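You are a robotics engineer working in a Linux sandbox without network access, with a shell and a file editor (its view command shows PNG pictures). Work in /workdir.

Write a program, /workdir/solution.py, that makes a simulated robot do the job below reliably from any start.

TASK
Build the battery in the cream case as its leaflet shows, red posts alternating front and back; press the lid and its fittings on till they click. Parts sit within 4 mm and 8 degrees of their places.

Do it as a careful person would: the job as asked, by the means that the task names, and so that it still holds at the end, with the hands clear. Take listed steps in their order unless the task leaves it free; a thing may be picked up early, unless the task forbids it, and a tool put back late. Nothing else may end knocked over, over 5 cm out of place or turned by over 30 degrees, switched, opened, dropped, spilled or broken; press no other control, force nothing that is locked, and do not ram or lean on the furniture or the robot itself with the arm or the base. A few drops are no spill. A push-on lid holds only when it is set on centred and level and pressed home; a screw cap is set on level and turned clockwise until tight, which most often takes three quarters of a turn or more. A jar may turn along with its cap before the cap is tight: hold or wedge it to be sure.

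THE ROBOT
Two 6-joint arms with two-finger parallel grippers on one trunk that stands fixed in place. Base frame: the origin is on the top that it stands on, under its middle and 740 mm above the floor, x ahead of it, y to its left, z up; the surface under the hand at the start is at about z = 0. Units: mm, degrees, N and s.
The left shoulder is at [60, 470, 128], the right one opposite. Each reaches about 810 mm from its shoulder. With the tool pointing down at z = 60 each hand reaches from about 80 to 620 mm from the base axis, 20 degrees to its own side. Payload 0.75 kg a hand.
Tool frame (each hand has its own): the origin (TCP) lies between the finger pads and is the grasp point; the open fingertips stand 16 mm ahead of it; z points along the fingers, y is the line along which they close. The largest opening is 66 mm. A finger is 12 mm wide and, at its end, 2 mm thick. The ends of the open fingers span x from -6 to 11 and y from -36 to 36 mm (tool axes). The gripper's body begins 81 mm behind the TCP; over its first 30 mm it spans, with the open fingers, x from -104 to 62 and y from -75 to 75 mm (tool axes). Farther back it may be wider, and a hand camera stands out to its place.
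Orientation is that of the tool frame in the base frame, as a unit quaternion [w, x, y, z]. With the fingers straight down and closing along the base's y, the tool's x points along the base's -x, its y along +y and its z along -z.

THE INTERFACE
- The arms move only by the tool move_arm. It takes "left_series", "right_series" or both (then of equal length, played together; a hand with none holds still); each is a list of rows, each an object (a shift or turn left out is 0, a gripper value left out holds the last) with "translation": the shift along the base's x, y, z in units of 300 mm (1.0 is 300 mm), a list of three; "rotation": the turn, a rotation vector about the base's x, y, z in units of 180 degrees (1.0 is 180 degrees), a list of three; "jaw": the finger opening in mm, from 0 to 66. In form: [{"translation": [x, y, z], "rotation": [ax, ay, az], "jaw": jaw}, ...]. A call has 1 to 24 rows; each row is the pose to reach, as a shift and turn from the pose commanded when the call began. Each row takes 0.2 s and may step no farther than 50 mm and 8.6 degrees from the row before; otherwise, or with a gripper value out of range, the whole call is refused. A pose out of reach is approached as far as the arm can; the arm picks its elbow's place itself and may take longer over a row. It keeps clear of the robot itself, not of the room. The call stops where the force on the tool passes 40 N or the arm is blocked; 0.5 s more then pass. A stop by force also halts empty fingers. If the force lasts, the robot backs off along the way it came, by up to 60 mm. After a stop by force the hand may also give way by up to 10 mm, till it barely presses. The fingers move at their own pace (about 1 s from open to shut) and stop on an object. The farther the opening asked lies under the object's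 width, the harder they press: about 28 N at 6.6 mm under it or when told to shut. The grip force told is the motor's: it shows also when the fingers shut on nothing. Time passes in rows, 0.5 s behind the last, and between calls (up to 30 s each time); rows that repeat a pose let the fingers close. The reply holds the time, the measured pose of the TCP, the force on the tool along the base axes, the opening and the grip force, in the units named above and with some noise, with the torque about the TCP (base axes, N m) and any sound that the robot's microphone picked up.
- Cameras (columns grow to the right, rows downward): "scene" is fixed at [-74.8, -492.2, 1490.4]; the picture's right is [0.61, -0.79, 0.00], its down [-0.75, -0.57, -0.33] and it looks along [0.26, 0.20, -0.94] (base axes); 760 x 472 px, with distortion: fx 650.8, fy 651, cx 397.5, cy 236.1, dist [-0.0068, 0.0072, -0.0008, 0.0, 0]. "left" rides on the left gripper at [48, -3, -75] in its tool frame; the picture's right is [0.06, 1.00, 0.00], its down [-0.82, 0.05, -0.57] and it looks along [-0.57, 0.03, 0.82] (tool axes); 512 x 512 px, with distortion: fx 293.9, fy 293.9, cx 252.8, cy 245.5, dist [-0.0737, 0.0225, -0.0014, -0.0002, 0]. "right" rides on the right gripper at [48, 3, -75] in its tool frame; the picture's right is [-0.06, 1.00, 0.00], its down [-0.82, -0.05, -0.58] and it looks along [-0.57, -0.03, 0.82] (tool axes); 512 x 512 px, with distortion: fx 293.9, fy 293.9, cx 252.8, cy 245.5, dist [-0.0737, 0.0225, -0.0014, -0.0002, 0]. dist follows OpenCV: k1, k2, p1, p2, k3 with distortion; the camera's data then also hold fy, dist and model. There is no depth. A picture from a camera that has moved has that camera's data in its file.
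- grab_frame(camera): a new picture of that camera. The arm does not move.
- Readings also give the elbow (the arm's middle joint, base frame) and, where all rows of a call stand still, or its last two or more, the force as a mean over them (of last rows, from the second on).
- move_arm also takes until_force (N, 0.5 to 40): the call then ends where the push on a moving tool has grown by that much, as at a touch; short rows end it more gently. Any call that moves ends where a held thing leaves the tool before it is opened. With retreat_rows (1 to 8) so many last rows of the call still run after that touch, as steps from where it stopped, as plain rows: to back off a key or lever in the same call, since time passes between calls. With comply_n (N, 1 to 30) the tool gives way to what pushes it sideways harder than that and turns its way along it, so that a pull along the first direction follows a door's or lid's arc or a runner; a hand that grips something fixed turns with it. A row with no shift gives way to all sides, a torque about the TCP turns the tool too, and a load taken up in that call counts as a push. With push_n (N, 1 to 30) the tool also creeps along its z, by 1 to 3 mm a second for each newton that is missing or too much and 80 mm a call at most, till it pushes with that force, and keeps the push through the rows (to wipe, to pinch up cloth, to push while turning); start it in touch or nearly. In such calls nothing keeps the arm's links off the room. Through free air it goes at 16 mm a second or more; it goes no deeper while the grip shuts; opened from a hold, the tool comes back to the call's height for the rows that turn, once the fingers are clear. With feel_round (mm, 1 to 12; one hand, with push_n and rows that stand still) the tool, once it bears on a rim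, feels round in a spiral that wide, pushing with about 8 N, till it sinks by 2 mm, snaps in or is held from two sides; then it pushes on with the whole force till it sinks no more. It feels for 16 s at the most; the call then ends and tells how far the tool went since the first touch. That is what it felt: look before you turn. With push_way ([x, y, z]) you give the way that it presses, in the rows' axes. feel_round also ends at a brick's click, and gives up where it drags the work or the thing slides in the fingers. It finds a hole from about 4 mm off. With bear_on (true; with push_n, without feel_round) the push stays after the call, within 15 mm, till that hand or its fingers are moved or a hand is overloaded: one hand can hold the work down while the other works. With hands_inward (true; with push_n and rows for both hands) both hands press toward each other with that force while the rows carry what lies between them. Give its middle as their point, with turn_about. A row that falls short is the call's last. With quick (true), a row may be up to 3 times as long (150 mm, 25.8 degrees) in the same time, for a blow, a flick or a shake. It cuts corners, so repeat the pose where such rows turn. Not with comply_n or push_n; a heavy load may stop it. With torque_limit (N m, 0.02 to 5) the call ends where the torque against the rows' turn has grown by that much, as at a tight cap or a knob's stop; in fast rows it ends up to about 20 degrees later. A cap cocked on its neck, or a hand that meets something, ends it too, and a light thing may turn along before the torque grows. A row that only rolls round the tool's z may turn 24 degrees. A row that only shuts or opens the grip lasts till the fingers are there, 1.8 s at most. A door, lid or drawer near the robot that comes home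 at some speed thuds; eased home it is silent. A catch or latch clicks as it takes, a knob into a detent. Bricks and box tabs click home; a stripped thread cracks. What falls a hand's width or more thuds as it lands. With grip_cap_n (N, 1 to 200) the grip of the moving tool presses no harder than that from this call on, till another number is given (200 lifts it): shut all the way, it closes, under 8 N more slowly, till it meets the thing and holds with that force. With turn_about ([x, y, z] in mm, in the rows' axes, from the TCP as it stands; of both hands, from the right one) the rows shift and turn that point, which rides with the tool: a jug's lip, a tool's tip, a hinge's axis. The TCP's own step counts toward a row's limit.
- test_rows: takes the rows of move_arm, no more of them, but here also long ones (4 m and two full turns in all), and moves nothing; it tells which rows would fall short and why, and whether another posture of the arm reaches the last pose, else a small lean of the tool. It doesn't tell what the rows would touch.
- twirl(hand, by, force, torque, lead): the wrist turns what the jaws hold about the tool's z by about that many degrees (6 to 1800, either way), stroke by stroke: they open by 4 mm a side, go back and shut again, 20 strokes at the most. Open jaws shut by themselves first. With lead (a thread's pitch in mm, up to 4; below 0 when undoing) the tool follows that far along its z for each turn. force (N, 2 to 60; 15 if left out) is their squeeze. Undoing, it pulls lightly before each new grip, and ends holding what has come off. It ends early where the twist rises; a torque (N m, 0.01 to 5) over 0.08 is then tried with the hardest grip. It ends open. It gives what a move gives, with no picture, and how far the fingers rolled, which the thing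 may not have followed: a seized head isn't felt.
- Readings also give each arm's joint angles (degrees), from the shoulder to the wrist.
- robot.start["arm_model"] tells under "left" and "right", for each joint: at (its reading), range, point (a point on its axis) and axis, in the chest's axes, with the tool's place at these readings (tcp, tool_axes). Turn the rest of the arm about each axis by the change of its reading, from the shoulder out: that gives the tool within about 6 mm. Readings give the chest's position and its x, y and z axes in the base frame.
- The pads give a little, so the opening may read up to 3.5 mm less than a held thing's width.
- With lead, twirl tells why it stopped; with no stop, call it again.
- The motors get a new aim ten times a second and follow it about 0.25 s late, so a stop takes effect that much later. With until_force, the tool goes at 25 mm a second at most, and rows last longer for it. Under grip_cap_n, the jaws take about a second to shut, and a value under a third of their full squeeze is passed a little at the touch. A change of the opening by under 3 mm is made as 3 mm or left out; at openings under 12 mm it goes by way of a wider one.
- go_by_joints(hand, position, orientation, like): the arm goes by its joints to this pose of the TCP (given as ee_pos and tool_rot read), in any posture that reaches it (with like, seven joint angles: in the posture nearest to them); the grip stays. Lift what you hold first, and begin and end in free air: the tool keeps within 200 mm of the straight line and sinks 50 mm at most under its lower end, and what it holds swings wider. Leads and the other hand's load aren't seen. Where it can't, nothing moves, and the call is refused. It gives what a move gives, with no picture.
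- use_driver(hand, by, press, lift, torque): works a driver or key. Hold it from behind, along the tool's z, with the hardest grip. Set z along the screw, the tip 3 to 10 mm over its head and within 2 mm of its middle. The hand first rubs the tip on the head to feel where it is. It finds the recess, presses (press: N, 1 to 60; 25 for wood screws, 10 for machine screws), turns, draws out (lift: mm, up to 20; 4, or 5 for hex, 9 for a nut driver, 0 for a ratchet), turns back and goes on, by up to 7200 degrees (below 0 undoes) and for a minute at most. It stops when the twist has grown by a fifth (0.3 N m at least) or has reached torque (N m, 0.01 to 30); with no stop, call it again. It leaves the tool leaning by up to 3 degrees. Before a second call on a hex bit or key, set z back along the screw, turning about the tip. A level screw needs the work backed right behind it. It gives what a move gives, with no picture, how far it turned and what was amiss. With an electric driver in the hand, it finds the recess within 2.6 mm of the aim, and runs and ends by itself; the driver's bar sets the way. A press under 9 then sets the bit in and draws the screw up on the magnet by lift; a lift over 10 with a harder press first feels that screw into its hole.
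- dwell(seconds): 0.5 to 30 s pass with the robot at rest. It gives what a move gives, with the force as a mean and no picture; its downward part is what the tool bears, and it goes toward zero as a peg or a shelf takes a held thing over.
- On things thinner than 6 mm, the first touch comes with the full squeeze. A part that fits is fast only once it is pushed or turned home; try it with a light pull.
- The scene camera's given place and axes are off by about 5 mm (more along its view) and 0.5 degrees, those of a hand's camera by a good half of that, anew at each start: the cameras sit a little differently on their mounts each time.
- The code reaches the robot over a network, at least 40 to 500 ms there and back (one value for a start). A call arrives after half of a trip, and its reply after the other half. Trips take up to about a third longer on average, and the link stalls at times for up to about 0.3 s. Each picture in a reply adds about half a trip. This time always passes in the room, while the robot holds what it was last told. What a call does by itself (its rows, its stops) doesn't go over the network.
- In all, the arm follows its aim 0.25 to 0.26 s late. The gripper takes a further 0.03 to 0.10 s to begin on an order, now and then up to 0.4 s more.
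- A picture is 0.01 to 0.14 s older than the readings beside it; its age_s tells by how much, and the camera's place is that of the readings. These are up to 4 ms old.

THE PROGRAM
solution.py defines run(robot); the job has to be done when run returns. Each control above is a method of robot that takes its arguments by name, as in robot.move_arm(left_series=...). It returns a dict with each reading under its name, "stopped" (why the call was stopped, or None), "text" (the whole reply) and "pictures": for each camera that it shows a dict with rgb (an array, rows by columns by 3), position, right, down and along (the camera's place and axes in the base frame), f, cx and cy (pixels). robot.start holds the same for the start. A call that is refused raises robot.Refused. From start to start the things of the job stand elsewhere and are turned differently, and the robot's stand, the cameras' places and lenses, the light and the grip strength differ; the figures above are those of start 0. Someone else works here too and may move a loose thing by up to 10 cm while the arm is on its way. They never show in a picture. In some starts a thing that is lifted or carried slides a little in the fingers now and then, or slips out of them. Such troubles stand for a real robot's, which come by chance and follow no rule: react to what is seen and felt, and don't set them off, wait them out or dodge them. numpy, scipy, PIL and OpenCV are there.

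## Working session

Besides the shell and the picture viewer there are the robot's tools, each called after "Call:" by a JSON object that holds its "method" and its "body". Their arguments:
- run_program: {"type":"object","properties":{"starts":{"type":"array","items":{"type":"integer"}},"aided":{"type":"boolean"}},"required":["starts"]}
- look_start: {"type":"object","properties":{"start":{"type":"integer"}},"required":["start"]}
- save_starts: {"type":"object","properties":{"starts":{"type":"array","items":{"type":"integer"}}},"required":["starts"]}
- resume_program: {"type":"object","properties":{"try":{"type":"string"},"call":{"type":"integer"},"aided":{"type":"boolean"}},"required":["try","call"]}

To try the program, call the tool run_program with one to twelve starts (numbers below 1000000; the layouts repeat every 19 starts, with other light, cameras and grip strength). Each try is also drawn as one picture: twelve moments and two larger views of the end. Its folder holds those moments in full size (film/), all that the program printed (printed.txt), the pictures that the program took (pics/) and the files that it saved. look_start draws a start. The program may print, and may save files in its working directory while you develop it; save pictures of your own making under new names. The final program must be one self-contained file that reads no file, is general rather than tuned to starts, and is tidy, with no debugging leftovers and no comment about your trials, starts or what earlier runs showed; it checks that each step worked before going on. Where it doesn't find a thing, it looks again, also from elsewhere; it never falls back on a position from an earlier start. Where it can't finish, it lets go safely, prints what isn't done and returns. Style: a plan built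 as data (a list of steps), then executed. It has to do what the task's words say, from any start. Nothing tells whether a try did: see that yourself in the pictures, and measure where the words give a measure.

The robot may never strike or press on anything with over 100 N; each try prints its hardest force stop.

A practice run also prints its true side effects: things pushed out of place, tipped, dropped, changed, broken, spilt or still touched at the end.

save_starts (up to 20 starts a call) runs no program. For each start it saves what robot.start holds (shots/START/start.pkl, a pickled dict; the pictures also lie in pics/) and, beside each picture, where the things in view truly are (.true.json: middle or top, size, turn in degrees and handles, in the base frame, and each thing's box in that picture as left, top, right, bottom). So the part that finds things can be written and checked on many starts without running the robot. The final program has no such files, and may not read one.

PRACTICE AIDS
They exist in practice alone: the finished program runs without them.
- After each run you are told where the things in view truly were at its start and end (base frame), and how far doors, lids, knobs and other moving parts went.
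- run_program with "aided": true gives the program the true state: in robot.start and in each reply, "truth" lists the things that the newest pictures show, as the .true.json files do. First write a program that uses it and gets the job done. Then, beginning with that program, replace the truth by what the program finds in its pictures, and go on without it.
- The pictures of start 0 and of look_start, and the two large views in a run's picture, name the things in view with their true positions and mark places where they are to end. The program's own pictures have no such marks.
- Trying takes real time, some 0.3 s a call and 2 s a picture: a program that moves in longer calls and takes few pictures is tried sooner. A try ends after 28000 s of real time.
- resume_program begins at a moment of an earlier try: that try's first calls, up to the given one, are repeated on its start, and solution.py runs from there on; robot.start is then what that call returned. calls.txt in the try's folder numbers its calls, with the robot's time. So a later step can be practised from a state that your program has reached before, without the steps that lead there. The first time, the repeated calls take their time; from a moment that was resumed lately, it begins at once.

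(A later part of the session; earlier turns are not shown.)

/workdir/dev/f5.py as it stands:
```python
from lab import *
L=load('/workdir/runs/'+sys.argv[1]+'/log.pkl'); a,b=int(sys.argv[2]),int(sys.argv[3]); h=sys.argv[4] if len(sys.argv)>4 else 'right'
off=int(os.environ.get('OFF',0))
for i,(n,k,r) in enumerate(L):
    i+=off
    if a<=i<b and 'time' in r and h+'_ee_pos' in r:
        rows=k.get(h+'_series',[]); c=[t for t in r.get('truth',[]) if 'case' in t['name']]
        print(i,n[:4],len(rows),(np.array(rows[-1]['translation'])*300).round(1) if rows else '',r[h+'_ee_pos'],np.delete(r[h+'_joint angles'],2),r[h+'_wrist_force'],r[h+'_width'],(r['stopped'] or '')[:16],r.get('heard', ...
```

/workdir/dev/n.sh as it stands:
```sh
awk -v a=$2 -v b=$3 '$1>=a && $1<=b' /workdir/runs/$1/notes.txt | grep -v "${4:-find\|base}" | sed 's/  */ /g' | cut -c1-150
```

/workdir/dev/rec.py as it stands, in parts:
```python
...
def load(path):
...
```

Call:
{"method": "run_program", "body": {"starts": [51,72,68,55,37,38,39,40,41,42,44,46], "aided": true}}

```text
start 51: the program ran to its end; ended at 1208 s after 878 calls; force stops 0; side effects: none; picture: runs/037_start51/film.png
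truly, at the start (base frame, mm): empty battery case middle [285.0, -188.0, 46.0], turned -101.0 degrees; plate pack middle [124.0, -203.0, 52.0], turned -13.0 degrees; plate pack middle [134.0, -97.0, 52.0], turned -127.0 degrees; plate pack middle [468.0, -64.0, 52.0], turned 59.0 degrees; plate pack middle [434.0, 160.0, 52.0], turned 140.0 degrees; plate pack middle [139.0, 61.0, 52.0], turned -23.0 degrees; plate pack middle [371.0, -40.0, 60.0], turned -90.0 degrees; cell link middle [191.0, -226.0, 5.0], turned 91.0 degrees; cell link middle [549.0, -480.0, 5.0], turned 140.0 degrees; cell link middle [280.0, -406.0, 5.0], turned 104.0 degrees; cell link middle [42.0, -348.0, 5.0], turned 160.0 degrees; cell link middle [376.0, -375.0, 5.0], turned 132.0 degrees; terminal pillar middle [287.0, -545.0, 20.0], turned 107.0 degrees; terminal pillar middle [426.0, -520.0, 20.0], turned 122.0 degrees; blue battery lid middle [426.0, -236.0, 20.0], turned -102.0 degrees; yellow vent strip middle [185.0, -358.0, 10.0], turned -179.0 degrees
truly, at the end (base frame, mm): empty battery case middle [287.0, -187.0, 46.0], turned -101.0 degrees; plate pack middle [299.0, -118.0, 57.0], turned -101.0 degrees; plate pack middle [273.0, -256.0, 57.0], turned 79.0 degrees; plate pack middle [295.0, -145.0, 57.0], turned 79.0 degrees; plate pack middle [279.0, -228.0, 57.0], turned -101.0 degrees; cell link middle [260.0, -210.0, 98.0], turned 79.0 degrees; cell link middle [271.0, -155.0, 98.0], turned -101.0 degrees; blue battery lid middle [287.0, -187.0, 108.0], turned -101.0 degrees; yellow vent strip middle [303.0, -147.0, 129.0], turned -101.0 degrees; yellow vent strip middle [288.0, -230.0, 129.0], turned 79.0 degrees; green charge eye middle [258.0, -196.0, 127.0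], turned -27.0 degrees; red post cap middle [278.0, -114.0, 127.0], turned -91.0 degrees; black post cap middle [252.0, -252.0, 127.0], turned -76.0 degrees; refilled battery middle [298.0, 380.0, 58.0], turned -90.0 degrees; red terminal boot middle [343.0, 250.0, 15.0], turned -90.0 degrees; brass thumb nut middle [284.0, 250.0, 6.0], turned -90.0 degrees
The battery is built.

start 72: the program ran to its end; ended at 1238 s after 969 calls; force stops 1, the hardest at 40 N; side effects: none; picture: runs/037_start72/film.png
truly, at the start (base frame, mm): empty battery case middle [289.0, -246.0, 46.0], turned -90.0 degrees; plate pack middle [265.0, 84.0, 60.0], turned -90.0 degrees; plate pack middle [477.0, -39.0, 52.0], turned -21.0 degrees; plate pack middle [557.0, 89.0, 52.0], turned 112.0 degrees; plate pack middle [129.0, -51.0, 52.0], turned -140.0 degrees; plate pack middle [371.0, 22.0, 60.0], turned -90.0 degrees; plate pack middle [304.0, 192.0, 29.0], turned -130.0 degrees; cell link middle [383.0, -472.0, 5.0], turned -91.0 degrees; cell link middle [195.0, -298.0, 5.0], turned 20.0 degrees; cell link middle [218.0, -416.0, 5.0], turned 75.0 degrees; cell link middle [164.0, -191.0, 5.0], turned 154.0 degrees; cell link middle [153.0, -602.0, 5.0], turned -150.0 degrees; terminal pillar middle [320.0, -101.0, 20.0], turned 21.0 degrees; terminal pillar middle [63.0, -313.0, 20.0], turned -134.0 degrees; blue battery lid middle [466.0, -262.0, 20.0], turned -89.0 degrees; yellow vent strip middle [471.0, -602.0, 10.0], turned 61.0 degrees
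truly, at the end (base frame, mm): empty battery case middle [291.0, -245.0, 46.0], turned -90.0 degrees; plate pack middle [291.0, -203.0, 57.0], turned 89.0 degrees; plate pack middle [291.0, -315.0, 57.0], turned 90.0 degrees; plate pack middle [292.0, -176.0, 57.0], turned -90.0 degrees; cell link middle [313.0, -190.0, 98.0], turned 89.0 degrees; cell link middle [313.0, -246.0, 98.0], turned -90.0 degrees; terminal pillar middle [270.0, -175.0, 113.0], turned -106.0 degrees; blue battery lid middle [291.0, -245.0, 108.0], turned -90.0 degrees; yellow vent strip middle [300.0, -203.0, 129.0], turned 90.0 degrees; yellow vent strip middle [300.0, -287.0, 129.0], turned -90.0 degrees; green charge eye middle [264.0, -259.0, 127.0], turned -49.0 degrees; red post cap middle [269.0, -175.0, 127.0], turned 131.0 degrees; black post cap middle [268.0, -315.0, 127.0], turned -124.0 degrees; refilled battery middle [298.0, 380.0, 58.0], turned -90.0 degrees; red terminal boot middle [343.0, 250.0, 15.0], turned -90.0 degrees; long valve cover middle [398.0, 530.0, 7.0], turned -90.0 degrees
The battery is built.

start 68: the program ran to its end; ended at 1214 s after 925 calls; force stops 0; side effects: none; picture: runs/037_start68/film.png
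truly, at the start (base frame, mm): empty battery case middle [295.0, -135.0, 46.0], turned 112.0 degrees; plate pack middle [192.0, -53.0, 52.0], turned 4.0 degrees; plate pack middle [214.0, 287.0, 19.0], turned 81.0 degrees; plate pack middle [91.0, 47.0, 56.0], turned 108.0 degrees; plate pack middle [457.0, 24.0, 52.0], turned 107.0 degrees; plate pack middle [229.0, 128.0, 60.0], turned 91.0 degrees; plate pack middle [436.0, 141.0, 52.0], turned 41.0 degrees; cell link middle [416.0, -429.0, 5.0], turned -104.0 degrees; cell link middle [361.0, -363.0, 5.0], turned 179.0 degrees; cell link middle [284.0, -413.0, 5.0], turned 127.0 degrees; cell link middle [230.0, -406.0, 5.0], turned -91.0 degrees; cell link middle [532.0, -311.0, 5.0], turned 18.0 degrees; terminal pillar middle [346.0, -313.0, 20.0], turned -180.0 degrees; terminal pillar middle [141.0, -273.0, 20.0], turned -116.0 degrees; blue battery lid middle [440.0, -106.0, 20.0], turned -89.0 degrees; yellow vent strip middle [231.0, -321.0, 10.0], turned -42.0 degrees
truly, at the end (base frame, mm): empty battery case middle [296.0, -134.0, 46.0], turned 112.0 degrees; plate pack middle [269.0, -70.0, 57.0], turned -68.0 degrees; plate pack middle [301.0, -147.0, 57.0], turned 112.0 degrees; plate pack middle [280.0, -95.0, 57.0], turned 112.0 degrees; plate pack middle [290.0, -121.0, 57.0], turned -68.0 degrees; blue battery lid middle [296.0, -134.0, 108.0], turned 112.0 degrees; yellow vent strip middle [303.0, -177.0, 129.0], turned -68.0 degrees; yellow vent strip middle [271.0, -99.0, 129.0], turned -68.0 degrees; green charge eye middle [314.0, -112.0, 127.0], turned 42.0 degrees; red post cap middle [342.0, -191.0, 127.0], turned -2.0 degrees; black post cap middle [290.0, -61.0, 127.0],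 turned 86.0 degrees; refilled battery middle [298.0, 480.0, 58.0], turned -90.0 degrees; red terminal boot middle [343.0, 350.0, 15.0], turned -90.0 degrees; brass thumb nut middle [284.0, 350.0, 6.0], turned -90.0 degrees; black terminal boot middle [343.0, 294.0, 15.0], turned -90.0 degrees; terminal spacer middle [230.0, 350.0, 5.0], turned -90.0 degrees
The battery is built.

start 55: the program ran to its end; ended at 1164 s after 853 calls; force stops 0; side effects: none; picture: runs/037_start55/film.png
truly, at the start (base frame, mm): empty battery case middle [309.0, -229.0, 46.0], turned -93.0 degrees; plate pack middle [132.0, 204.0, 52.0], turned 81.0 degrees; plate pack middle [137.0, -291.0, 52.0], turned 91.0 degrees; plate pack middle [61.0, -131.0, 52.0], turned 87.0 degrees; plate pack middle [413.0, 167.0, 52.0], turned 108.0 degrees; plate pack middle [489.0, 19.0, 52.0], turned 4.0 degrees; plate pack middle [445.0, -77.0, 52.0], turned 122.0 degrees; cell link middle [444.0, -385.0, 5.0], turned -25.0 degrees; cell link middle [345.0, -408.0, 5.0], turned -125.0 degrees; cell link middle [208.0, -337.0, 5.0], turned 73.0 degrees; cell link middle [216.0, -243.0, 5.0], turned -22.0 degrees; cell link middle [224.0, -103.0, 5.0], turned -28.0 degrees; terminal pillar middle [257.0, -376.0, 20.0], turned 158.0 degrees; terminal pillar middle [529.0, -462.0, 20.0], turned 57.0 degrees; blue battery lid middle [446.0, -213.0, 20.0], turned -90.0 degrees; yellow vent strip middle [368.0, -544.0, 10.0], turned 96.0 degrees
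truly, at the end (base frame, mm): empty battery case middle [309.0, -228.0, 46.0], turned -93.0 degrees; plate pack middle [311.0, -186.0, 57.0], turned 87.0 degrees; plate pack middle [314.0, -157.0, 57.0], turned -93.0 degrees; plate pack middle [306.0, -297.0, 57.0], turned 87.0 degrees; plate pack middle [309.0, -242.0, 57.0], turned 87.0 degrees; plate pack middle [308.0, -269.0, 57.0], turned -93.0 degrees; plate pack middle [310.0, -213.0, 57.0], turned -93.0 degrees; cell link middle [335.0, -173.0, 98.0], turned -93.0 degrees; cell link middle [331.0, -229.0, 98.0], turned 87.0 degrees; cell link middle [287.0, -254.0, 98.0], turned 87.0 degrees; terminal pillar middle [291.0, -156.0, 113.0], turned -24.0 degrees; terminal pillar middle [283.0, -296.0, 113.0], turned -126.0 degrees; blue battery lid middle [309.0, -228.0, 108.0], turned -93.0 degrees; yellow vent strip middle [316.0, -270.0, 129.0], turned -93.0 degrees; yellow vent strip middle [321.0, -186.0, 129.0], turned 87.0 degrees; green charge eye middle [283.0, -240.0, 127.0], turned -167.0 degrees
The battery is built.

start 37: the program ran to its end; ended at 1063 s after 855 calls; force stops 0; side effects: none; picture: runs/037_start37/film.png
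truly, at the start (base frame, mm): empty battery case middle [312.0, -118.0, 46.0], turned -94.0 degrees; plate pack middle [124.0, -45.0, 52.0], turned 77.0 degrees; plate pack middle [349.0, 241.0, 52.0], turned -107.0 degrees; plate pack middle [146.0, 73.0, 52.0], turned -100.0 degrees; plate pack middle [451.0, 236.0, 52.0], turned 10.0 degrees; plate pack middle [167.0, 224.0, 52.0], turned 145.0 degrees; plate pack middle [469.0, 125.0, 52.0], turned -26.0 degrees; cell link middle [537.0, -396.0, 5.0], turned 32.0 degrees; cell link middle [42.0, -307.0, 5.0], turned -72.0 degrees; cell link middle [397.0, -415.0, 5.0], turned 22.0 degrees; cell link middle [309.0, -268.0, 5.0], turned 87.0 degrees; cell link middle [138.0, -116.0, 5.0], turned -46.0 degrees; terminal pillar middle [190.0, -265.0, 20.0], turned -156.0 degrees; terminal pillar middle [418.0, -347.0, 20.0], turned -179.0 degrees; blue battery lid middle [422.0, -92.0, 20.0], turned -89.0 degrees; yellow vent strip middle [419.0, -272.0, 10.0], turned 33.0 degrees
truly, at the end (base frame, mm): empty battery case middle [312.0, -117.0, 46.0], turned -95.0 degrees; plate pack middle [317.0, -47.0, 57.0], turned -94.0 degrees; plate pack middle [306.0, -187.0, 57.0], turned 85.0 degrees; plate pack middle [316.0, -76.0, 57.0], turned 85.0 degrees; blue battery lid middle [312.0, -117.0, 108.0], turned -95.0 degrees; yellow vent strip middle [318.0, -160.0, 129.0], turned -95.0 degrees; yellow vent strip middle [325.0, -76.0, 129.0], turned 85.0 degrees; green charge eye middle [285.0, -129.0, 127.0], turned -145.0 degrees; red post cap middle [296.0, -46.0, 127.0], turned 71.0 degrees; black post cap middle [285.0, -185.0, 127.0], turned 70.0 degrees; refilled battery middle [298.0, 480.0, 58.0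], turned -90.0 degrees; red terminal boot middle [343.0, 350.0, 15.0], turned -90.0 degrees; brass thumb nut middle [284.0, 350.0, 6.0], turned -90.0 degrees; terminal spacer middle [230.0, 350.0, 5.0], turned -90.0 degrees; black terminal boot middle [343.0, 294.0, 15.0], turned -90.0 degrees; brass thumb nut middle [284.0, 294.0, 6.0], turned -90.0 degrees
The battery is built.

start 38: the program ran to its end; ended at 1289 s after 1025 calls; force stops 0; side effects: none; picture: runs/037_start38/film.png
truly, at the start (base frame, mm): empty battery case middle [275.0, -175.0, 46.0], turned 134.0 degrees; plate pack middle [135.0, 11.0, 52.0], turned 6.0 degrees; plate pack middle [123.0, -147.0, 52.0], turned -129.0 degrees; plate pack middle [478.0, 116.0, 52.0], turned -80.0 degrees; plate pack middle [389.0, 160.0, 52.0], turned 165.0 degrees; plate pack middle [187.0, 138.0, 52.0], turned 1.0 degrees; plate pack middle [480.0, -10.0, 52.0], turned -16.0 degrees; cell link middle [95.0, -219.0, 5.0], turned 26.0 degrees; cell link middle [418.0, -360.0, 5.0], turned -117.0 degrees; cell link middle [312.0, -440.0, 5.0], turned 144.0 degrees; cell link middle [221.0, -627.0, 5.0], turned -164.0 degrees; cell link middle [321.0, -567.0, 5.0], turned -22.0 degrees; terminal pillar middle [529.0, -457.0, 20.0], turned 108.0 degrees; terminal pillar middle [239.0, -439.0, 20.0], turned 45.0 degrees; blue battery lid middle [436.0, -189.0, 20.0], turned -85.0 degrees; yellow vent strip middle [241.0, -344.0, 10.0], turned 80.0 degrees
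truly, at the end (base frame, mm): empty battery case middle [278.0, -171.0, 46.0], turned 133.0 degrees; plate pack middle [288.0, -181.0, 57.0], turned 133.0 degrees; plate pack middle [325.0, -224.0, 57.0], turned 132.0 degrees; plate pack middle [230.0, -119.0, 57.0], turned -48.0 degrees; plate pack middle [269.0, -161.0, 57.0], turned -48.0 degrees; plate pack middle [249.0, -139.0, 57.0], turned 133.0 degrees; plate pack middle [306.0, -201.0, 57.0], turned -48.0 degrees; cell link middle [263.0, -185.0, 98.0], turned 133.0 degrees; cell link middle [300.0, -227.0, 98.0], turned -48.0 degrees; cell link middle [276.0, -135.0, 98.0], turned 133.0 degrees; cell link middle [224.0, -145.0, 98.0], turned 133.0 degrees; terminal pillar middle [247.0, -104.0, 113.0], turned -120.0 degrees; terminal pillar middle [341.0, -208.0, 113.0], turned -32.0 degrees; blue battery lid middle [278.0, -171.0, 108.0], turned 133.0 degrees; yellow vent strip middle [243.0, -146.0, 129.0], turned -47.0 degrees; yellow vent strip middle [299.0, -208.0, 129.0], turned 133.0 degrees
The battery is built.

start 39: the program ran to its end; ended at 1204 s after 936 calls; force stops 0; side effects: none; picture: runs/037_start39/film.png
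truly, at the start (base frame, mm): empty battery case middle [303.0, -92.0, 46.0], turned -88.0 degrees; plate pack middle [269.0, 170.0, 60.0], turned -87.0 degrees; plate pack middle [477.0, 61.0, 52.0], turned 176.0 degrees; plate pack middle [131.0, -44.0, 52.0], turned -66.0 degrees; plate pack middle [194.0, 285.0, 52.0], turned 21.0 degrees; plate pack middle [98.0, 188.0, 52.0], turned -84.0 degrees; plate pack middle [66.0, 80.0, 52.0], turned -119.0 degrees; cell link middle [406.0, -257.0, 5.0], turned 60.0 degrees; cell link middle [539.0, -408.0, 5.0], turned 94.0 degrees; cell link middle [235.0, -404.0, 5.0], turned 83.0 degrees; cell link middle [338.0, -435.0, 5.0], turned 134.0 degrees; cell link middle [333.0, -356.0, 5.0], turned -28.0 degrees; terminal pillar middle [54.0, -198.0, 20.0], turned -62.0 degrees; terminal pillar middle [281.0, -514.0, 20.0], turned -72.0 degrees; blue battery lid middle [435.0, -103.0, 20.0], turned -82.0 degrees; yellow vent strip middle [20.0, -282.0, 10.0], turned -38.0 degrees
truly, at the end (base frame, mm): empty battery case middle [304.0, -92.0, 46.0], turned -87.0 degrees; plate pack middle [305.0, -106.0, 57.0], turned 93.0 degrees; plate pack middle [306.0, -161.0, 57.0], turned 92.0 degrees; plate pack middle [303.0, -79.0, 57.0], turned -87.0 degrees; blue battery lid middle [304.0, -92.0, 108.0], turned -88.0 degrees; yellow vent strip middle [311.0, -50.0, 129.0], turned 92.0 degrees; yellow vent strip middle [314.0, -134.0, 129.0], turned -87.0 degrees; green charge eye middle [278.0, -107.0, 127.0], turned 141.0 degrees; red post cap middle [279.0, -23.0, 127.0], turned 136.0 degrees; black post cap middle [284.0, -163.0, 127.0], turned -150.0 degrees; refilled battery middle [298.0, 480.0, 58.0],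 turned -90.0 degrees; red terminal boot middle [343.0, 350.0, 15.0], turned -90.0 degrees; black terminal boot middle [343.0, 294.0, 15.0], turned -90.0 degrees; white vent filter middle [403.0, 322.0, 9.0], turned -90.0 degrees; leaflet middle [582.0, 480.0, 133.0], turned -90.0 degrees; long valve cover middle [398.0, 630.0, 7.0], turned -90.0 degrees
The battery is built.

start 40: the program ran to its end; ended at 1493 s after 982 calls; force stops 0; side effects: none; picture: runs/037_start40/film.png
truly, at the start (base frame, mm): empty battery case middle [273.0, -79.0, 46.0], turned 137.0 degrees; plate pack middle [132.0, 77.0, 52.0], turned 139.0 degrees; plate pack middle [272.0, 255.0, 52.0], turned 140.0 degrees; plate pack middle [54.0, 158.0, 52.0], turned -177.0 degrees; plate pack middle [467.0, 61.0, 52.0], turned -29.0 degrees; plate pack middle [481.0, 200.0, 52.0], turned 144.0 degrees; plate pack middle [371.0, 60.0, 60.0], turned -90.0 degrees; cell link middle [372.0, -487.0, 5.0], turned -91.0 degrees; cell link middle [298.0, -352.0, 5.0], turned 45.0 degrees; cell link middle [466.0, -336.0, 5.0], turned 139.0 degrees; cell link middle [367.0, -302.0, 5.0], turned -3.0 degrees; cell link middle [169.0, -278.0, 5.0], turned -91.0 degrees; terminal pillar middle [252.0, -292.0, 20.0], turned -137.0 degrees; terminal pillar middle [368.0, -248.0, 20.0], turned 94.0 degrees; blue battery lid middle [445.0, -119.0, 20.0], turned -90.0 degrees; yellow vent strip middle [303.0, -226.0, 10.0], turned -172.0 degrees
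truly, at the end (base frame, mm): empty battery case middle [274.0, -77.0, 46.0], turned 136.0 degrees; plate pack middle [324.0, -125.0, 57.0], turned 136.0 degrees; plate pack middle [304.0, -107.0, 57.0], turned -44.0 degrees; plate pack middle [224.0, -27.0, 57.0], turned -45.0 degrees; plate pack middle [244.0, -47.0, 57.0], turned 136.0 degrees; plate pack middle [264.0, -66.0, 57.0], turned -44.0 degrees; plate pack middle [285.0, -87.0, 57.0], turned 136.0 degrees; cell link middle [309.0, -80.0, 98.0], turned -44.0 degrees; terminal pillar middle [239.0, -11.0, 113.0], turned 150.0 degrees; blue battery lid middle [274.0, -77.0, 108.0], turned 136.0 degrees; yellow vent strip middle [238.0, -54.0, 129.0], turned -44.0 degrees; yellow vent strip middle [298.0, -113.0, 129.0], turned 136.0 degrees; green charge eye middle [282.0, -49.0, 127.0], turned -110.0 degrees; red post cap middle [340.0, -110.0, 127.0], turned -135.0 degrees; black post cap middle [239.0, -12.0, 127.0], turned 137.0 degrees; refilled battery middle [298.0, 480.0, 58.0], turned -90.0 degrees
The battery is built.

start 41: the program ran to its end; ended at 1547 s after 1002 calls; force stops 0; side effects: none; picture: runs/037_start41/film.png
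truly, at the start (base frame, mm): empty battery case middle [275.0, -93.0, 46.0], turned -93.0 degrees; plate pack middle [432.0, 69.0, 52.0], turned 17.0 degrees; plate pack middle [430.0, 235.0, 52.0], turned -12.0 degrees; plate pack middle [184.0, -23.0, 52.0], turned 164.0 degrees; plate pack middle [547.0, 139.0, 52.0], turned 82.0 degrees; plate pack middle [326.0, 130.0, 60.0], turned -89.0 degrees; plate pack middle [360.0, -49.0, 52.0], turned 179.0 degrees; cell link middle [316.0, -238.0, 5.0], turned 172.0 degrees; cell link middle [130.0, -254.0, 5.0], turned -152.0 degrees; cell link middle [75.0, -341.0, 5.0], turned -97.0 degrees; cell link middle [352.0, -297.0, 5.0], turned -95.0 degrees; terminal pillar middle [358.0, -501.0, 20.0], turned 63.0 degrees; terminal pillar middle [251.0, -357.0, 20.0], turned 167.0 degrees; blue battery lid middle [433.0, -110.0, 20.0], turned -90.0 degrees; yellow vent strip middle [464.0, -412.0, 10.0], turned -28.0 degrees; yellow vent strip middle [355.0, -170.0, 10.0], turned -92.0 degrees
truly, at the end (base frame, mm): empty battery case middle [275.0, -93.0, 46.0], turned -93.0 degrees; plate pack middle [273.0, -134.0, 57.0], turned -93.0 degrees; plate pack middle [271.0, -162.0, 57.0], turned 87.0 degrees; plate pack middle [279.0, -22.0, 57.0], turned -93.0 degrees; plate pack middle [274.0, -106.0, 57.0], turned 87.0 degrees; plate pack middle [277.0, -51.0, 57.0], turned 87.0 degrees; plate pack middle [275.0, -78.0, 57.0], turned -93.0 degrees; cell link middle [255.0, -63.0, 98.0], turned -94.0 degrees; cell link middle [300.0, -38.0, 98.0], turned 87.0 degrees; cell link middle [297.0, -93.0, 98.0], turned 87.0 degrees; terminal pillar middle [249.0, -161.0, 113.0], turned -150.0 degrees; terminal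 pillar middle [257.0, -20.0, 113.0], turned 72.0 degrees; blue battery lid middle [275.0, -93.0, 108.0], turned -93.0 degrees; yellow vent strip middle [286.0, -52.0, 129.0], turned -93.0 degrees; yellow vent strip middle [281.0, -135.0, 129.0], turned -93.0 degrees; green charge eye middle [248.0, -105.0, 127.0], turned 103.0 degrees
The battery is built.

start 42: the program ran to its end; ended at 1560 s after 1435 calls; force stops 2, the hardest at 64 N; side effects: none; picture: runs/037_start42/film.png
truly, at the start (base frame, mm): empty battery case middle [241.0, -109.0, 46.0], turned 93.0 degrees; plate pack middle [240.0, 232.0, 52.0], turned -95.0 degrees; plate pack middle [180.0, 176.0, 56.0], turned 114.0 degrees; plate pack middle [464.0, 109.0, 52.0], turned -5.0 degrees; plate pack middle [509.0, 209.0, 52.0], turned 59.0 degrees; plate pack middle [154.0, 29.0, 52.0], turned -44.0 degrees; plate pack middle [371.0, 60.0, 60.0], turned -90.0 degrees; cell link middle [125.0, -64.0, 5.0], turned 79.0 degrees; cell link middle [393.0, -543.0, 5.0], turned 119.0 degrees; cell link middle [333.0, -497.0, 5.0], turned -27.0 degrees; cell link middle [64.0, -345.0, 5.0], turned 42.0 degrees; terminal pillar middle [185.0, -369.0, 20.0], turned -127.0 degrees; terminal pillar middle [116.0, -360.0, 20.0], turned 177.0 degrees; blue battery lid middle [393.0, -108.0, 20.0], turned -63.0 degrees; yellow vent strip middle [318.0, -258.0, 10.0], turned 175.0 degrees; yellow vent strip middle [402.0, -349.0, 10.0], turned 52.0 degrees
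truly, at the end (base frame, mm): empty battery case middle [242.0, -108.0, 46.0], turned 93.0 degrees; plate pack middle [244.0, -151.0, 57.0], turned -87.0 degrees; plate pack middle [239.0, -39.0, 57.0], turned -87.0 degrees; plate pack middle [240.0, -66.0, 57.0], turned 93.0 degrees; plate pack middle [241.0, -93.0, 57.0], turned -87.0 degrees; plate pack middle [246.0, -178.0, 57.0], turned 93.0 degrees; plate pack middle [242.0, -121.0, 57.0], turned 93.0 degrees; cell link middle [263.0, -79.0, 98.0], turned 93.0 degrees; cell link middle [220.0, -108.0, 98.0], turned 93.0 degrees; cell link middle [217.0, -54.0, 98.0], turned 93.0 degrees; cell link middle [223.0, -166.0, 98.0], turned -87.0 degrees; cell link middle [266.0, -135.0, 98.0], turned 93.0 degrees; terminal pillar middle [268.0, -177.0, 113.0], turned 115.0 degrees; terminal pillar middle [116.0, -360.0, 20.0], turned 177.0 degrees; blue battery lid middle [393.0, -108.0, 20.0], turned -63.0 degrees; yellow vent strip middle [318.0, -258.0, 10.0], turned 175.0 degrees
Stopped: no pillar can be gripped where it lies. Not done: pillar on cell 6, lid, charge eye, vent strip at the + end, vent strip at the - end, red cap, black cap.

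start 44: the program ran to its end; ended at 1437 s after 1014 calls; force stops 0; side effects: none; picture: runs/037_start44/film.png
truly, at the start (base frame, mm): empty battery case middle [262.0, -135.0, 46.0], turned -92.0 degrees; plate pack middle [459.0, 145.0, 52.0], turned 10.0 degrees; plate pack middle [167.0, 89.0, 52.0], turned -35.0 degrees; plate pack middle [140.0, -181.0, 52.0], turned -164.0 degrees; plate pack middle [161.0, 242.0, 52.0], turned 59.0 degrees; plate pack middle [480.0, 51.0, 52.0], turned -162.0 degrees; plate pack middle [241.0, 13.0, 52.0], turned 97.0 degrees; cell link middle [385.0, -261.0, 5.0], turned 160.0 degrees; cell link middle [352.0, -324.0, 5.0], turned 16.0 degrees; cell link middle [58.0, -191.0, 5.0], turned -30.0 degrees; cell link middle [170.0, 7.0, 5.0], turned -100.0 degrees; cell link middle [206.0, -532.0, 5.0], turned -11.0 degrees; terminal pillar middle [228.0, -285.0, 20.0], turned 47.0 degrees; terminal pillar middle [185.0, -471.0, 20.0], turned -9.0 degrees; blue battery lid middle [460.0, -120.0, 20.0], turned -93.0 degrees; yellow vent strip middle [142.0, -60.0, 10.0], turned -21.0 degrees
truly, at the end (base frame, mm): empty battery case middle [262.0, -133.0, 46.0], turned -93.0 degrees; blue battery lid middle [262.0, -133.0, 108.0], turned -93.0 degrees; yellow vent strip middle [269.0, -176.0, 129.0], turned -93.0 degrees; yellow vent strip middle [274.0, -92.0, 129.0], turned -93.0 degrees; green charge eye middle [236.0, -146.0, 127.0], turned -62.0 degrees; red post cap middle [244.0, -62.0, 127.0], turned -123.0 degrees; black post cap middle [237.0, -202.0, 127.0], turned -96.0 degrees; refilled battery middle [298.0, 480.0, 58.0], turned -90.0 degrees; red terminal boot middle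 [343.0, 350.0, 15.0], turned -90.0 degrees; brass thumb nut middle [284.0, 350.0, 6.0], turned -90.0 degrees; black terminal boot middle [343.0, 294.0, 15.0], turned -90.0 degrees; terminal spacer middle [230.0, 350.0, 5.0], turned -90.0 degrees; brass thumb nut middle [284.0, 294.0, 6.0], turned -90.0 degrees; white vent filter middle [403.0, 322.0, 9.0], turned -90.0 degrees; terminal spacer middle [230.0, 294.0, 5.0], turned -90.0 degrees; leaflet middle [582.0, 480.0, 133.0], turned -90.0 degrees
The battery is built.

start 46: the program ran to its end; ended at 1261 s after 910 calls; force stops 0; side effects: none; picture: runs/037_start46/film.png
truly, at the start (base frame, mm): empty battery case middle [276.0, -132.0, 46.0], turned -92.0 degrees; plate pack middle [136.0, 219.0, 52.0], turned -20.0 degrees; plate pack middle [494.0, 175.0, 52.0], turned -24.0 degrees; plate pack middle [371.0, 184.0, 60.0], turned -90.0 degrees; plate pack middle [481.0, 80.0, 52.0], turned 170.0 degrees; plate pack middle [371.0, 60.0, 60.0], turned -90.0 degrees; cell link middle [381.0, -231.0, 5.0], turned 177.0 degrees; cell link middle [371.0, -402.0, 5.0], turned 113.0 degrees; cell link middle [489.0, -362.0, 5.0], turned -26.0 degrees; cell link middle [289.0, -481.0, 5.0], turned -88.0 degrees; cell link middle [189.0, -57.0, 5.0], turned -41.0 degrees; terminal pillar middle [242.0, 3.0, 20.0], turned -21.0 degrees; blue battery lid middle [456.0, -85.0, 20.0], turned -92.0 degrees; yellow vent strip middle [22.0, -269.0, 10.0], turned -159.0 degrees; yellow vent strip middle [301.0, -387.0, 10.0], turned -100.0 degrees; green charge eye middle [390.0, -337.0, 10.0], turned -40.0 degrees
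truly, at the end (base frame, mm): empty battery case middle [279.0, -128.0, 46.0], turned -92.0 degrees; plate pack middle [281.0, -86.0, 57.0], turned 88.0 degrees; plate pack middle [278.0, -197.0, 57.0], turned 88.0 degrees; plate pack middle [281.0, -59.0, 57.0], turned -91.0 degrees; plate pack middle [279.0, -141.0, 57.0], turned 89.0 degrees; plate pack middle [279.0, -170.0, 57.0], turned -92.0 degrees; plate pack middle [280.0, -113.0, 57.0], turned -92.0 degrees; cell link middle [258.0, -99.0, 98.0], turned 88.0 degrees; terminal pillar middle [260.0, -57.0, 113.0], turned -32.0 degrees; terminal pillar middle [256.0, -198.0, 113.0], turned 8.0 degrees; blue battery lid middle [279.0, -128.0, 108.0], turned -91.0 degrees; yellow vent strip middle [289.0, -86.0, 129.0], turned 89.0 degrees; yellow vent strip middle [287.0, -170.0, 129.0], turned -91.0 degrees; green charge eye middle [253.0, -141.0, 127.0], turned 18.0 degrees; red post cap middle [259.0, -58.0, 127.0], turned 46.0 degrees; black post cap middle [256.0, -198.0, 127.0], turned -29.0 degrees
The battery is built.
```

```bash
cd /workdir/dev; timeout 500 python3 m4.py 037; grep -h otherwise ../runs/037_*/notes.txt | head -30
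```

```text
== 037_start37 114 cpu {'snap': 6} relays 4 push 0 sunk 20 lowered 20
== 037_start38 212 cpu {'snap': 6} relays 5 push 0 sunk 21 lowered 21
    323  431 TROUBLE pack in cell 5 the pack slipped out of the fingers
    985 1236 TROUBLE black cap the black cap cannot be seated as it is held
   stop 322 in row 5 (right hand): the held thing left the tool; the commanded  [159, -21, 180] [79, 19, 0, 73, -4, 86, -41]
== 037_start39 109 cpu {'snap': 6} relays 5 push 0 sunk 22 lowered 20
    691  887 TROUBLE lid the lid slipped out of the fingers
   stop 690 in row 5 (right hand): the held thing left the tool; the commanded  [428, -106, 127] [41, 30, 0, 68, 9, 77, -58]
== 037_start40 143 cpu {'snap': 6} relays 6 push 0 sunk 28 lowered 19
    228  382 TROUBLE pack in cell 5 the pack slipped out of the fingers
    460  749 TROUBLE link from cell 1 to 2 the link is not where it was
    674 1059 TROUBLE pillar on cell 6 the pillar slipped out of the fingers
   stop 227 in row 5 (left hand): the held thing left the tool; the commanded p [50, 152, 161] [93, -7, 0, 111, -2, 75, -86]
   stop 673 in row 5 (right hand): the held thing left the tool; the commanded  [368, -248, 100] [37, 10, 0, 103, -2, 69, -24]
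== 037_start41 202 cpu {'snap': 6} relays 10 push 0 sunk 21 lowered 20
    501  788 TROUBLE link from cell 2 to 3 the link slipped out of the fingers
    574  915 TROUBLE link from cell 4 to 5 the link slipped out of the fingers
    593  955 TROUBLE link from cell 4 to 5 the link has fallen over
    615 1000 TROUBLE link from cell 4 to 5 the link is not where it was
    655 1060 TROUBLE link from cell 4 to 5 the link is not where it was
   stop 500 in row 6 (right hand): the held thing left the tool; the commanded  [68, -78, 103] [82, 2, 0, 115, 17, 48, 132]
   stop 573 in row 5 (right hand): the held thing left the tool; the commanded  [372, -388, 88] [13, 0, 0, 118, 3, 62, 131]
== 037_start42 410 cpu {} relays 10 push 0 sunk 12 lowered 12
    242  388 TROUBLE pack in cell 5 the pack slipped out of the fingers
    601  873 TROUBLE link from cell 2 to 3 no free way for the right arm
    611  886 TROUBLE link from cell 2 to 3 the link is not where it was
    661  961 TROUBLE link from cell 2 to 3 the link is not where it was
   1081 1167 TROUBLE pillar on cell 6 no pillar can be gripped where it lies
   1432 1396 TROUBLE pillar on cell 6 no pillar can be gripped where it lies
   stop 241 in row 5 (left hand): the held thing left the tool; the commanded p [183, 177, 182] [72, -8, 0, 108, -7, 80, 7]
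   stop 605 in row 7 (right hand): the force on the tool passed its limit at 64 [80, -294, 95] [62, 1, 0, 129, 18, 93, 18]
   stop 607 in row 5 (right hand): the force on the tool passed its limit at 48 [80, -292, 90] [62, 0, 0, 130, 19, 90, 18]
== 037_start44 195 cpu {'snap': 6} relays 11 push 2 sunk 22 lowered 19
    558  786 TROUBLE link from cell 4 to 5 the link is not where it was
    596  835 TROUBLE link from cell 4 to 5 the link is not where it was
    606  855 TROUBLE link from cell 4 to 5 the link is not where it was
    616  879 TROUBLE link from cell 4 to 5 the link is not where it was
    625  899 TROUBLE link from cell 4 to 5 the link is not where it was
    630  917 TROUBLE link from cell 4 to 5 the link is not where it was
== 037_start46 130 cpu {'snap': 6} relays 5 push 0 sunk 21 lowered 21
== 037_start51 133 cpu {'snap': 6} relays 4 push 0 sunk 19 lowered 19
    373  537 TROUBLE link from cell 3 to 4 the link is not where it was
    659  916 TROUBLE charge eye the right arm cannot get down to the eye
== 037_start55 164 cpu {'snap': 6} relays 4 push 0 sunk 19 lowered 19
    172  281 TROUBLE pack in cell 3 the pack slipped out of the fingers
   stop 171 in row 5 (right hand): the held thing left the tool; the commanded  [56, -131, 188] [92, -17, 0, 118, -2, 56, 8]
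== 037_start68 139 cpu {'snap': 6} relays 5 push 0 sunk 26 lowered 21
== 037_start72 199 cpu {'snap': 6} relays 5 push 1 sunk 20 lowered 20
   stop 361 in row 8 (left hand): the force on the tool passed its limit at 40  [527, 76, 90] [52, 49, 0, 48, -39, 75, -99]
 749  934   otherwise strip 0.44 83 0.42 77 90
 675  877   otherwise link 0.77 104 0.39 95 90
 677  879   otherwise link 0.63 206 0.3 165 90
 683  885   otherwise link 0.75 107 0.41 49 90
 996 1252   otherwise black cap 0.85 46 0.56 89 90
 998 1254   otherwise black cap 0.74 92 0.54 132 178
1002 1258   otherwise black cap 0.48 45 0.43 70 179
 460  749   otherwise link 0.43 194 0.26 165 92
 604  952   otherwise link 0.77 121 0.56 84 90
 606  954   otherwise link 0.74 226 0.31 141 89
 611  960   otherwise link 0.73 108 0.33 48 91
 695 1084   otherwise pillar 0.66 83 0.44 85 179
 697 1087   otherwise pillar 0.61 166 0.51 172 175
 701 1091   otherwise pillar 0.57 83 0.42 87 180
 517  826   otherwise link 0.88 110 0.38 100 90
 519  829   otherwise link 0.8 207 0.31 145 90
 523  833   otherwise link 0.62 93 0.23 48 90
 565  901   otherwise link 0.82 122 0.38 113 90
 567  904   otherwise link 0.8 223 0.29 129 90
 571  909   otherwise link 0.73 107 0.29 51 89
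 593  955   otherwise link 0.56 62 0.82 100 97
 596  968   otherwise link 0.77 83 0.76 79 88
 598  971   otherwise link 0.74 196 0.78 186 85
 601  975   otherwise link 0.66 120 0.36 81 89
 612  990   otherwise link 0.75 113 0.76 84 89
 615 1000   otherwise link 0 0 0 0 0
 634 1028   otherwise link 0.85 99 0.81 68 86
 636 1031   otherwise link 0.61 211 0.65 136 89
 643 1040   otherwise link 0.67 118 0.67 73 91
 655 1060   otherwise link 0 0 0 0 90
```

```bash
cd /workdir/dev; ./n.sh 037_start42 575 720 "find\|base\|see\|held"; python3 f5.py 037_start42 590 612 | cut -c1-190
```

```text
 581 847 sunk 4.8 [-1.0, -4.8, 0.0]
 583 848 lowered 0.72 [ 1.79 -0.55 -0.77 0.04 -0.08 -0.1 ] [5.0, 14.2, 0.5] None
 587 853 inspect 0.85 78 [-0.33 0.01 -0.52 -0.01 0.04 -0.31]
 587 853 STEP 9 link from cell 2 to 3 cpu 131
 588 853 relay link [ 64.2 -348.51 -0.27 0.01 -0.07 40.63] right 17 150 [ 104. -184. 0. 0. 0. 90.]
 591 861 confirm link 0.72 128 0.72 128 [ 0.86 -0.18 -0.04 0.04 -0.03 0.19]
 593 863 confirm link 0.78 223 0.86 95 [ 0.2 0.02 0.01 0.04 0.01 -0.25]
 597 866 confirm link 0.85 94 0.85 94 [ 0.22 0.17 -0.24 0.02 -0.03 -0.11]
 601 873 travel 12.045756172665577 t of reach, approached as far as the arm can: row 9 (row 9: joint 5 at its end (1 is at the shoulder); short by 6.0
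 601 873 TROUBLE link from cell 2 to 3 no free way for the right arm
 602 874 anchor jump [-0.43 0.5 -0.12 -0.07 -0.08 -0.03] 874.2
 610 886 anchor jump [ 0.52 0.81 -0.44 0.17 -0.08 -0.04] 886.0
 611 886 otherwise link 0.2 98 0.43 62 90
 611 886 confirm link 0.2 98 0.18 96 [-5. -1.6 0.57 0.74 0.1 8.52]
 611 886 TROUBLE link from cell 2 to 3 the link is not where it was
 629 902 relay link [129.56 -68.36 0.18 -0.08 -0.01 79.02] right 46 170 [ 408. -456. 0. 0. 0. 0.]
 634 929 confirm link 0.81 120 0.81 120 [ 0.45 0.03 -0.12 -0.05 0. -1.09]
 636 931 confirm link 0.81 238 0.8 118 [ 0.06 -0.12 -0.3 -0.25 0. 0.08]
 645 939 confirm link 0.76 118 0.77 118 [ 0.03 -0.25 -0.06 -0.02 0.02 -0.13]
 656 955 confirm link 0.77 119 0.78 119 [-0.82 -0.64 -0.11 -0.13 0. -0.15]
 656 955 direct [ 409.06 -453.69 -0.08 0.14 -0.6 -0.05] 0.2 180
 659 959 otherwise link 0.71 122 0.38 112 90
 659 959 confirm link 0.71 122 0.71 122 [ 0.37 0.27 -0.04 0.01 0.07 0.03]
 661 961 otherwise link 0.45 224 0.28 188 90
 661 961 confirm link 0.45 224 0.14 102 [ 0.01 0.02 -0.05 0.01 0.05 0.06]
 661 961 TROUBLE link from cell 2 to 3 the link is not where it was
 674 974 relay link [ 69.39 -313.64 -0.05 -0.07 -0.06 45. ] right 17 160 [ 408. -456. 0. 0. 0. 150.]
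 678 989 otherwise link 0.78 128 0.41 122 91
 678 989 confirm link 0.78 128 0.78 128 [ 0.19 0.39 -0.05 0.08 -0.02 -0.25]
 680 992 otherwise link 0.8 236 0.3 207 91
 680 992 confirm link 0.8 236 0.82 108 [-0.18 -0.26 -0.39 0.08 0.11 0.25]
 686 997 otherwise link 0.81 108 0.33 51 90
 686 997 confirm link 0.81 108 0.81 108 [-0.31 0.34 0.22 0.04 0.11 0.07]
 698 1018 otherwise link 0.6 118 0.32 92 90
 698 1018 confirm link 0.6 118 0.6 118 [ 0.81 0.57 -0.02 0.01 -0.03 -0.11]
 698 1018 direct [ 411.11 -451.19 -0.04 -0.87 -0.93 150.08] 0.0 180
 701 1021 otherwise link 0.67 121 0.37 89 90
 701 1021 confirm link 0.67 121 0.66 121 [ 0.42 -0.41 -0.07 -0.02 -0.1 1.16]
 703 1023 otherwise link 0.63 224 0.38 163 90
 703 1023 confirm link 0.63 224 0.71 103 [-0.35 0.17 -0.01 0.02 -0.12 -1.26]
 708 1028 otherwise link 0.67 107 0.3 52 90
 708 1028 confirm link 0.67 107 0.67 107 [-0.36 -0.29 -0.05 0.06 0.12 -0.22]
 720 1046 sunk 4.9 [0.1, -0.8, 2.5]
592 move 5 [  -9.1  -71.7 -130.8] [75.1, -326.3, 58.6] [ 63.8 -10.6 143.2  14.9  75.1  18.6] [-0.3, 1.3, 3.9] 25.6   
594 move 2 [ -0.5   0.8 -17.9] [75.5, -326.9, 39.8] [ 63.5  -7.3 144.9  15.4  70.3  18.2] [0.0, 1.9, 3.6] 25.6   
595 move 2 [  0.2  -0.4 -19.6] [75.7, -326.8, 20.0] [ 63.5  -3.3 146.1  16.   65.3  16.3] [0.1, 1.1, 3.8] 25.6   
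596 move 1 [ 0.8 -0.2 -0.9] [75.6, -326.8, 19.0] [ 63.5  -3.  146.1  16.1  65.1  16.3] [0.0, 0.2, 3.4] 25.6   
598 move 2 [0. 0. 0.] [75.6, -326.9, 18.9] [ 63.5  -2.9 146.1  16.   65.1  16.2] [0.3, -0.3, 4.5] 16.4   
599 move 9 [ 10.9  73.9 180.9] [86.8, -256.0, 193.7] [ 67.5 -10.5 113.9  17.  103.2  28.8] [-1.2, -6.6, -3.6] 16.4   
601 move 9 [10.7 97.6  0.7] [100.0, -162.0, 195.9] [ 83.2  20.   80.5  -1.2 125.3  -4.5] [-1.9, -9.7, -3.1] 16.4   OOR
602 go_b 0  [99.5, -161.6, 195.7] [ 83.3  20.   80.4  -1.  125.3  -4.5] [2.3, 10.2, 0.0] 16.4   
603 move 8 [-10.  -90.7   0.2] [90.6, -253.4, 199.7] [ 63.7  -0.8 109.4  22.2 114.4  25.4] [3.7, 7.8, -0.4] 16.4   
605 move 8 [ -11.4  -69.8 -173. ] [80.5, -293.5, 95.2] [ 62.5   0.9 129.   18.5  92.6  17.7] [-0.9, -1.9, 2.9] 16.4 stopped in row 7  
607 move 14 [ -2.9 -30.  -77.4] [79.7, -291.8, 89.7] [ 62.5   0.1 130.1  19.   90.   17.5] [0.0, 0.2, 3.9] 16.4 stopped in row 5  
608 move 2 [0. 0. 0.] [79.7, -291.8, 89.7] [ 62.5   0.1 130.1  19.   90.   17.5] [-0.2, 3.0, 2.8] 25.6   
609 move 6 [ 5.  44.4 98.1] [86.9, -247.9, 185.4] [ 64.7  -2.  111.6  21.9 108.7  25.4] [-2.8, -6.5, -1.4] 25.6   
610 go_b 0  [86.3, -247.4, 186.1] [ 64.9  -2.  111.5  21.9 108.8  25.7] [0.2, -0.4, 1.3] 25.6   
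```

```bash
cd /workdir/dev; ./n.sh 037_start44 515 680 "base\|see\|held"
```

```text
 522 726 confirm link 0.75 107 0.75 107 [ 0.35 -0.04 -0.05 -0.05 0.03 0.11]
 534 742 sunk 4.3 [-0.9, -1.5, 1.5]
 536 743 lowered 0.82 [ 0.64 -0.19 -0.69 0.17 0.1 0.13] [2.6, 5.9, 6.0] None
 540 748 inspect 0.85 86 [-0.08 -0.14 0.43 0. -0.1 0.08]
 540 748 STEP 10 link from cell 4 to 5 cpu 93
 540 748 push link [ 204.17 -528.37 0.71 -0.05 0.05 168.85] [ 223.78 -524.35 22. ] [ 233.45 -475.29 22. ] 145.0
 542 757 confirm link 0.8 128 0.8 128 [-0.45 -0.35 -0.13 -0.12 0.05 0.27]
 556 775 otherwise link 0.45 67 0.56 46 90
 556 775 confirm link 0.45 67 0.46 67 [ 0.6 -5.49 -0.03 0.01 0.02 -8.39]
 556 775 push link [ 213.35 -480.91 0.56 -0.16 -0.11 160.72] [ 232.16 -484.48 23.53] [ 243.71 -451.44 23.53] 158.00000000000003
 558 786 otherwise link 0.35 121 0.38 112 91
 558 786 confirm link 0.35 121 0.35 121 [ 0.02 -0.02 -0.05 0.03 0.03 0.09]
 558 786 TROUBLE link from cell 4 to 5 the link is not where it was
 570 796 find link 0.72 0.74 474 [ 215.57 -494.31 0.17 -0.12 -0.18 39.43]
 570 796 relay link [ 215.57 -494.31 0.17 -0.12 -0.18 39.43] right 17 160 [ 424. -472. 0. 0. 0. 0.]
 573 810 confirm link 0.72 120 0.73 120 [ 0.35 0.14 -0.14 0.03 -0. -0.47]
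 575 812 confirm link 0.74 215 0.8 95 [ 0.09 -0.05 0.1 0.02 0.03 0.22]
 580 816 confirm link 0.71 93 0.76 93 [ 0.16 -0.02 0.29 0. 0.07 0.12]
 591 831 confirm link 0.84 110 0.86 92 [-0.05 -0.18 -0.2 -0.1 -0.01 0.03]
 591 831 direct [ 423.73 -472.25 1.28 -0.26 -0.03 0.02] 0.0 180
 594 832 otherwise link 0.78 103 0.31 77 90
 594 832 confirm link 0.78 103 0.78 103 [-0.1 0.37 -0.13 0.01 0.02 0.17]
 596 835 otherwise link 0.41 203 0.21 157 90
 596 835 confirm link 0.41 203 0.04 100 [-0.01 -0. -0.11 0.01 0.03 -0.02]
 596 835 TROUBLE link from cell 4 to 5 the link is not where it was
 603 843 find link 0.56 0.66 128 [ 445.85 -558.35 -0. -0.04 -0.02 6.38]
 603 843 relay link [ 445.85 -558.35 -0. -0.04 -0.02 6.38] right 46 130 [ 360. -296. 0. -0. -0. -150.]
 606 855 otherwise link 0 0 0 0 90
 606 855 confirm link 0 0 0 0 [0. 0. 0. 0. 0. 0.]
 606 855 TROUBLE link from cell 4 to 5 the link is not where it was
 612 863 find link 0.6 0.66 128 [ 445.88 -557.82 -0.03 0.03 -0.02 6.55]
 612 863 relay link [ 445.88 -557.82 -0.03 0.03 -0.02 6.55] right 46 130 [ 360. -296. 0. -0. -0. -150.]
 616 879 otherwise link 0 0 0 0 90
 616 879 confirm link 0 0 0 0 [0. 0. 0. 0. 0. 0.]
 616 879 TROUBLE link from cell 4 to 5 the link is not where it was
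 622 887 find link 0.52 0.67 128 [ 445.96 -558.04 0.06 -0.01 -0.03 6.49]
 622 887 relay link [ 445.96 -558.04 0.06 -0.01 -0.03 6.49] right 46 130 [ 360. -296. 0. -0. -0. -150.]
 625 899 otherwise link 0 0 0 0 90
 625 899 confirm link 0 0 0 0 [0. 0. 0. 0. 0. 0.]
 625 899 TROUBLE link from cell 4 to 5 the link is not where it was
 627 904 find link 0.54 0.64 128 [ 446.03 -558.38 -0. -0.05 -0.03 6.42]
 627 904 relay link [ 446.03 -558.38 -0. -0.05 -0.03 6.42] right 46 130 [ 360. -296. 0. -0. -0. -150.]
 630 917 otherwise link 0 0 0 0 90
 630 917 confirm link 0 0 0 0 [0. 0. 0. 0. 0. 0.]
 630 917 TROUBLE link from cell 4 to 5 the link is not where it was
 636 924 find link 0.57 0.64 128 [ 445.86 -558.02 0.03 0.01 -0.02 6.54]
 636 924 relay link [ 445.86 -558.02 0.03 0.01 -0.02 6.54] right 46 140 [ 360. -296. 0. -0. -0. -150.]
 639 936 otherwise link 0.75 110 0.45 62 90
 639 936 confirm link 0.75 110 0.75 110 [ 0.74 0.52 -0.08 -0.02 0. -0.55]
 641 938 otherwise link 0.68 226 0.38 215 89
 641 938 confirm link 0.68 226 0.7 116 [ 0.04 -0.11 0.42 -0.05 -0.01 -0.09]
 647 943 otherwise link 0.73 118 0.22 70 91
 647 943 confirm link 0.73 118 0.79 118 [-0.21 0.22 0.74 0.05 -0.05 0.44]
 659 962 otherwise link 0.79 110 0.61 68 87
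 659 962 confirm link 0.79 110 0.81 110 [ 0.9 -0.15 -0.16 -0.06 0. 0.33]
 659 962 direct [ 358.66 -295.84 2.14 -0.13 0.11 -150. ] 0.1 180
 662 967 otherwise link 0.69 103 0.38 113 90
 662 967 confirm link 0.69 103 0.69 103 [ 0.17 0.23 -0.14 -0.01 -0.05 0.09]
 664 969 otherwise link 0.69 203 0.53 146 94
 664 969 confirm link 0.69 203 0.76 100 [-0.23 -0.19 -0.46 -0.02 -0.16 0.21]
 668 972 otherwise link 0.72 107 0.31 33 91
 668 972 confirm link 0.72 107 0.73 107 [-0.33 -0.2 -0.48 -0.03 -0.12 -0.64]
 680 992 sunk 5.1 [-2.0, -3.2, 0.8]
```

```bash
cd /workdir/dev; K=1 python3 show.py 037_start42 591 593 600 604 606 611 2>&1 | tail -2; python3 - <<'E'
from rec import load
L=load('/workdir/runs/037_start42/log.pkl')
for i in (601,605,607): print(i,L[i][2]['text'][:700],'\n')
E
grep -n "LOWEST\|HIGHEST" parts/p1*
```

```text
601 time: 873.3
left_ee_pos: [291.0, 407.2, 303.4]
left_tool_rot: [-0.008, 0.164, 0.986, 0.003]
left_wrist_force: [4.7, -1.8, 3.6]
left_moment: [-0.01, -0.24, -0.02]
left_width: 66.0
left_gripper_force: 0.0
left_joint angles: [15.5, -20.2, 0.0, 96.1, -0.3, 105.2, -3.6]
left_elbow: [14.0, 483.1, 430.0]
right_ee_pos: [100.0, -162.0, 195.9]
right_tool_rot: [-0.294, -0.637, 0.666, -0.254]
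right_wrist_force: [-1.9, -9.7, -3.1]
right_moment: [0.24, 0.03, -0.02]
right_width: 16.4
right_gripper_force: 32.9
right_joint angles: [83.2, 20.0, 0.0, 80.5, -1.2, 125.3, -4.5]
right_elbow: [79.2, -313.0, 390.0]
right hand out of reach, approached as far as the arm can: row 9 (row 9: joint 5 at its end (1 is at t 

605 time: 879.7
left_ee_pos: [291.0, 407.2, 303.5]
left_tool_rot: [-0.008, 0.164, 0.986, 0.003]
left_wrist_force: [1.3, -0.8, 1.1]
left_moment: [0.11, 0.11, 0.04]
left_width: 66.0
left_gripper_force: 0.1
left_joint angles: [15.5, -20.2, 0.0, 96.1, -0.3, 105.2, -3.6]
left_elbow: [14.0, 483.1, 430.0]
right_ee_pos: [80.5, -293.5, 95.2]
right_tool_rot: [-0.371, -0.303, 0.871, -0.114]
right_wrist_force: [-0.9, -1.9, 2.9]
right_moment: [0.78, -1.02, -0.01]
right_width: 16.4
right_gripper_force: 33.3
right_joint angles: [62.5, 0.9, 0.0, 129.0, 18.5, 92.6, 17.7]
right_elbow: [89.9, -413.1, 427.1]
right joints allow a turn about the tool's z of: [150.0, -190.0]
chest position: [-0.1, -0.1, 128.1]
chest a 

607 time: 882.0
left_ee_pos: [291.0, 407.2, 303.5]
left_tool_rot: [-0.008, 0.164, 0.986, 0.003]
left_wrist_force: [0.4, -0.8, 2.1]
left_moment: [0.06, 0.13, 0.04]
left_width: 66.0
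left_gripper_force: 0.1
left_joint angles: [15.5, -20.2, 0.0, 96.1, -0.3, 105.2, -3.6]
left_elbow: [14.0, 483.1, 430.0]
right_ee_pos: [79.7, -291.8, 89.7]
right_tool_rot: [-0.359, -0.301, 0.878, -0.1]
right_wrist_force: [0.0, 0.2, 3.9]
right_moment: [0.64, -0.91, -0.01]
right_width: 16.4
right_gripper_force: 32.9
right_joint angles: [62.5, 0.1, 0.0, 130.1, 19.0, 90.0, 17.5]
right_elbow: [88.1, -416.9, 428.1]
right joints allow a turn about the tool's z of: [150.0, -190.0]
chest position: [-0.1, -0.1, 128.1]
chest axes: 

107:LOWEST = np.radians([-170, -100, 48, -100, 15, -171])
108:HIGHEST = np.radians([170, 67, 170, 100, 123, 171])
```

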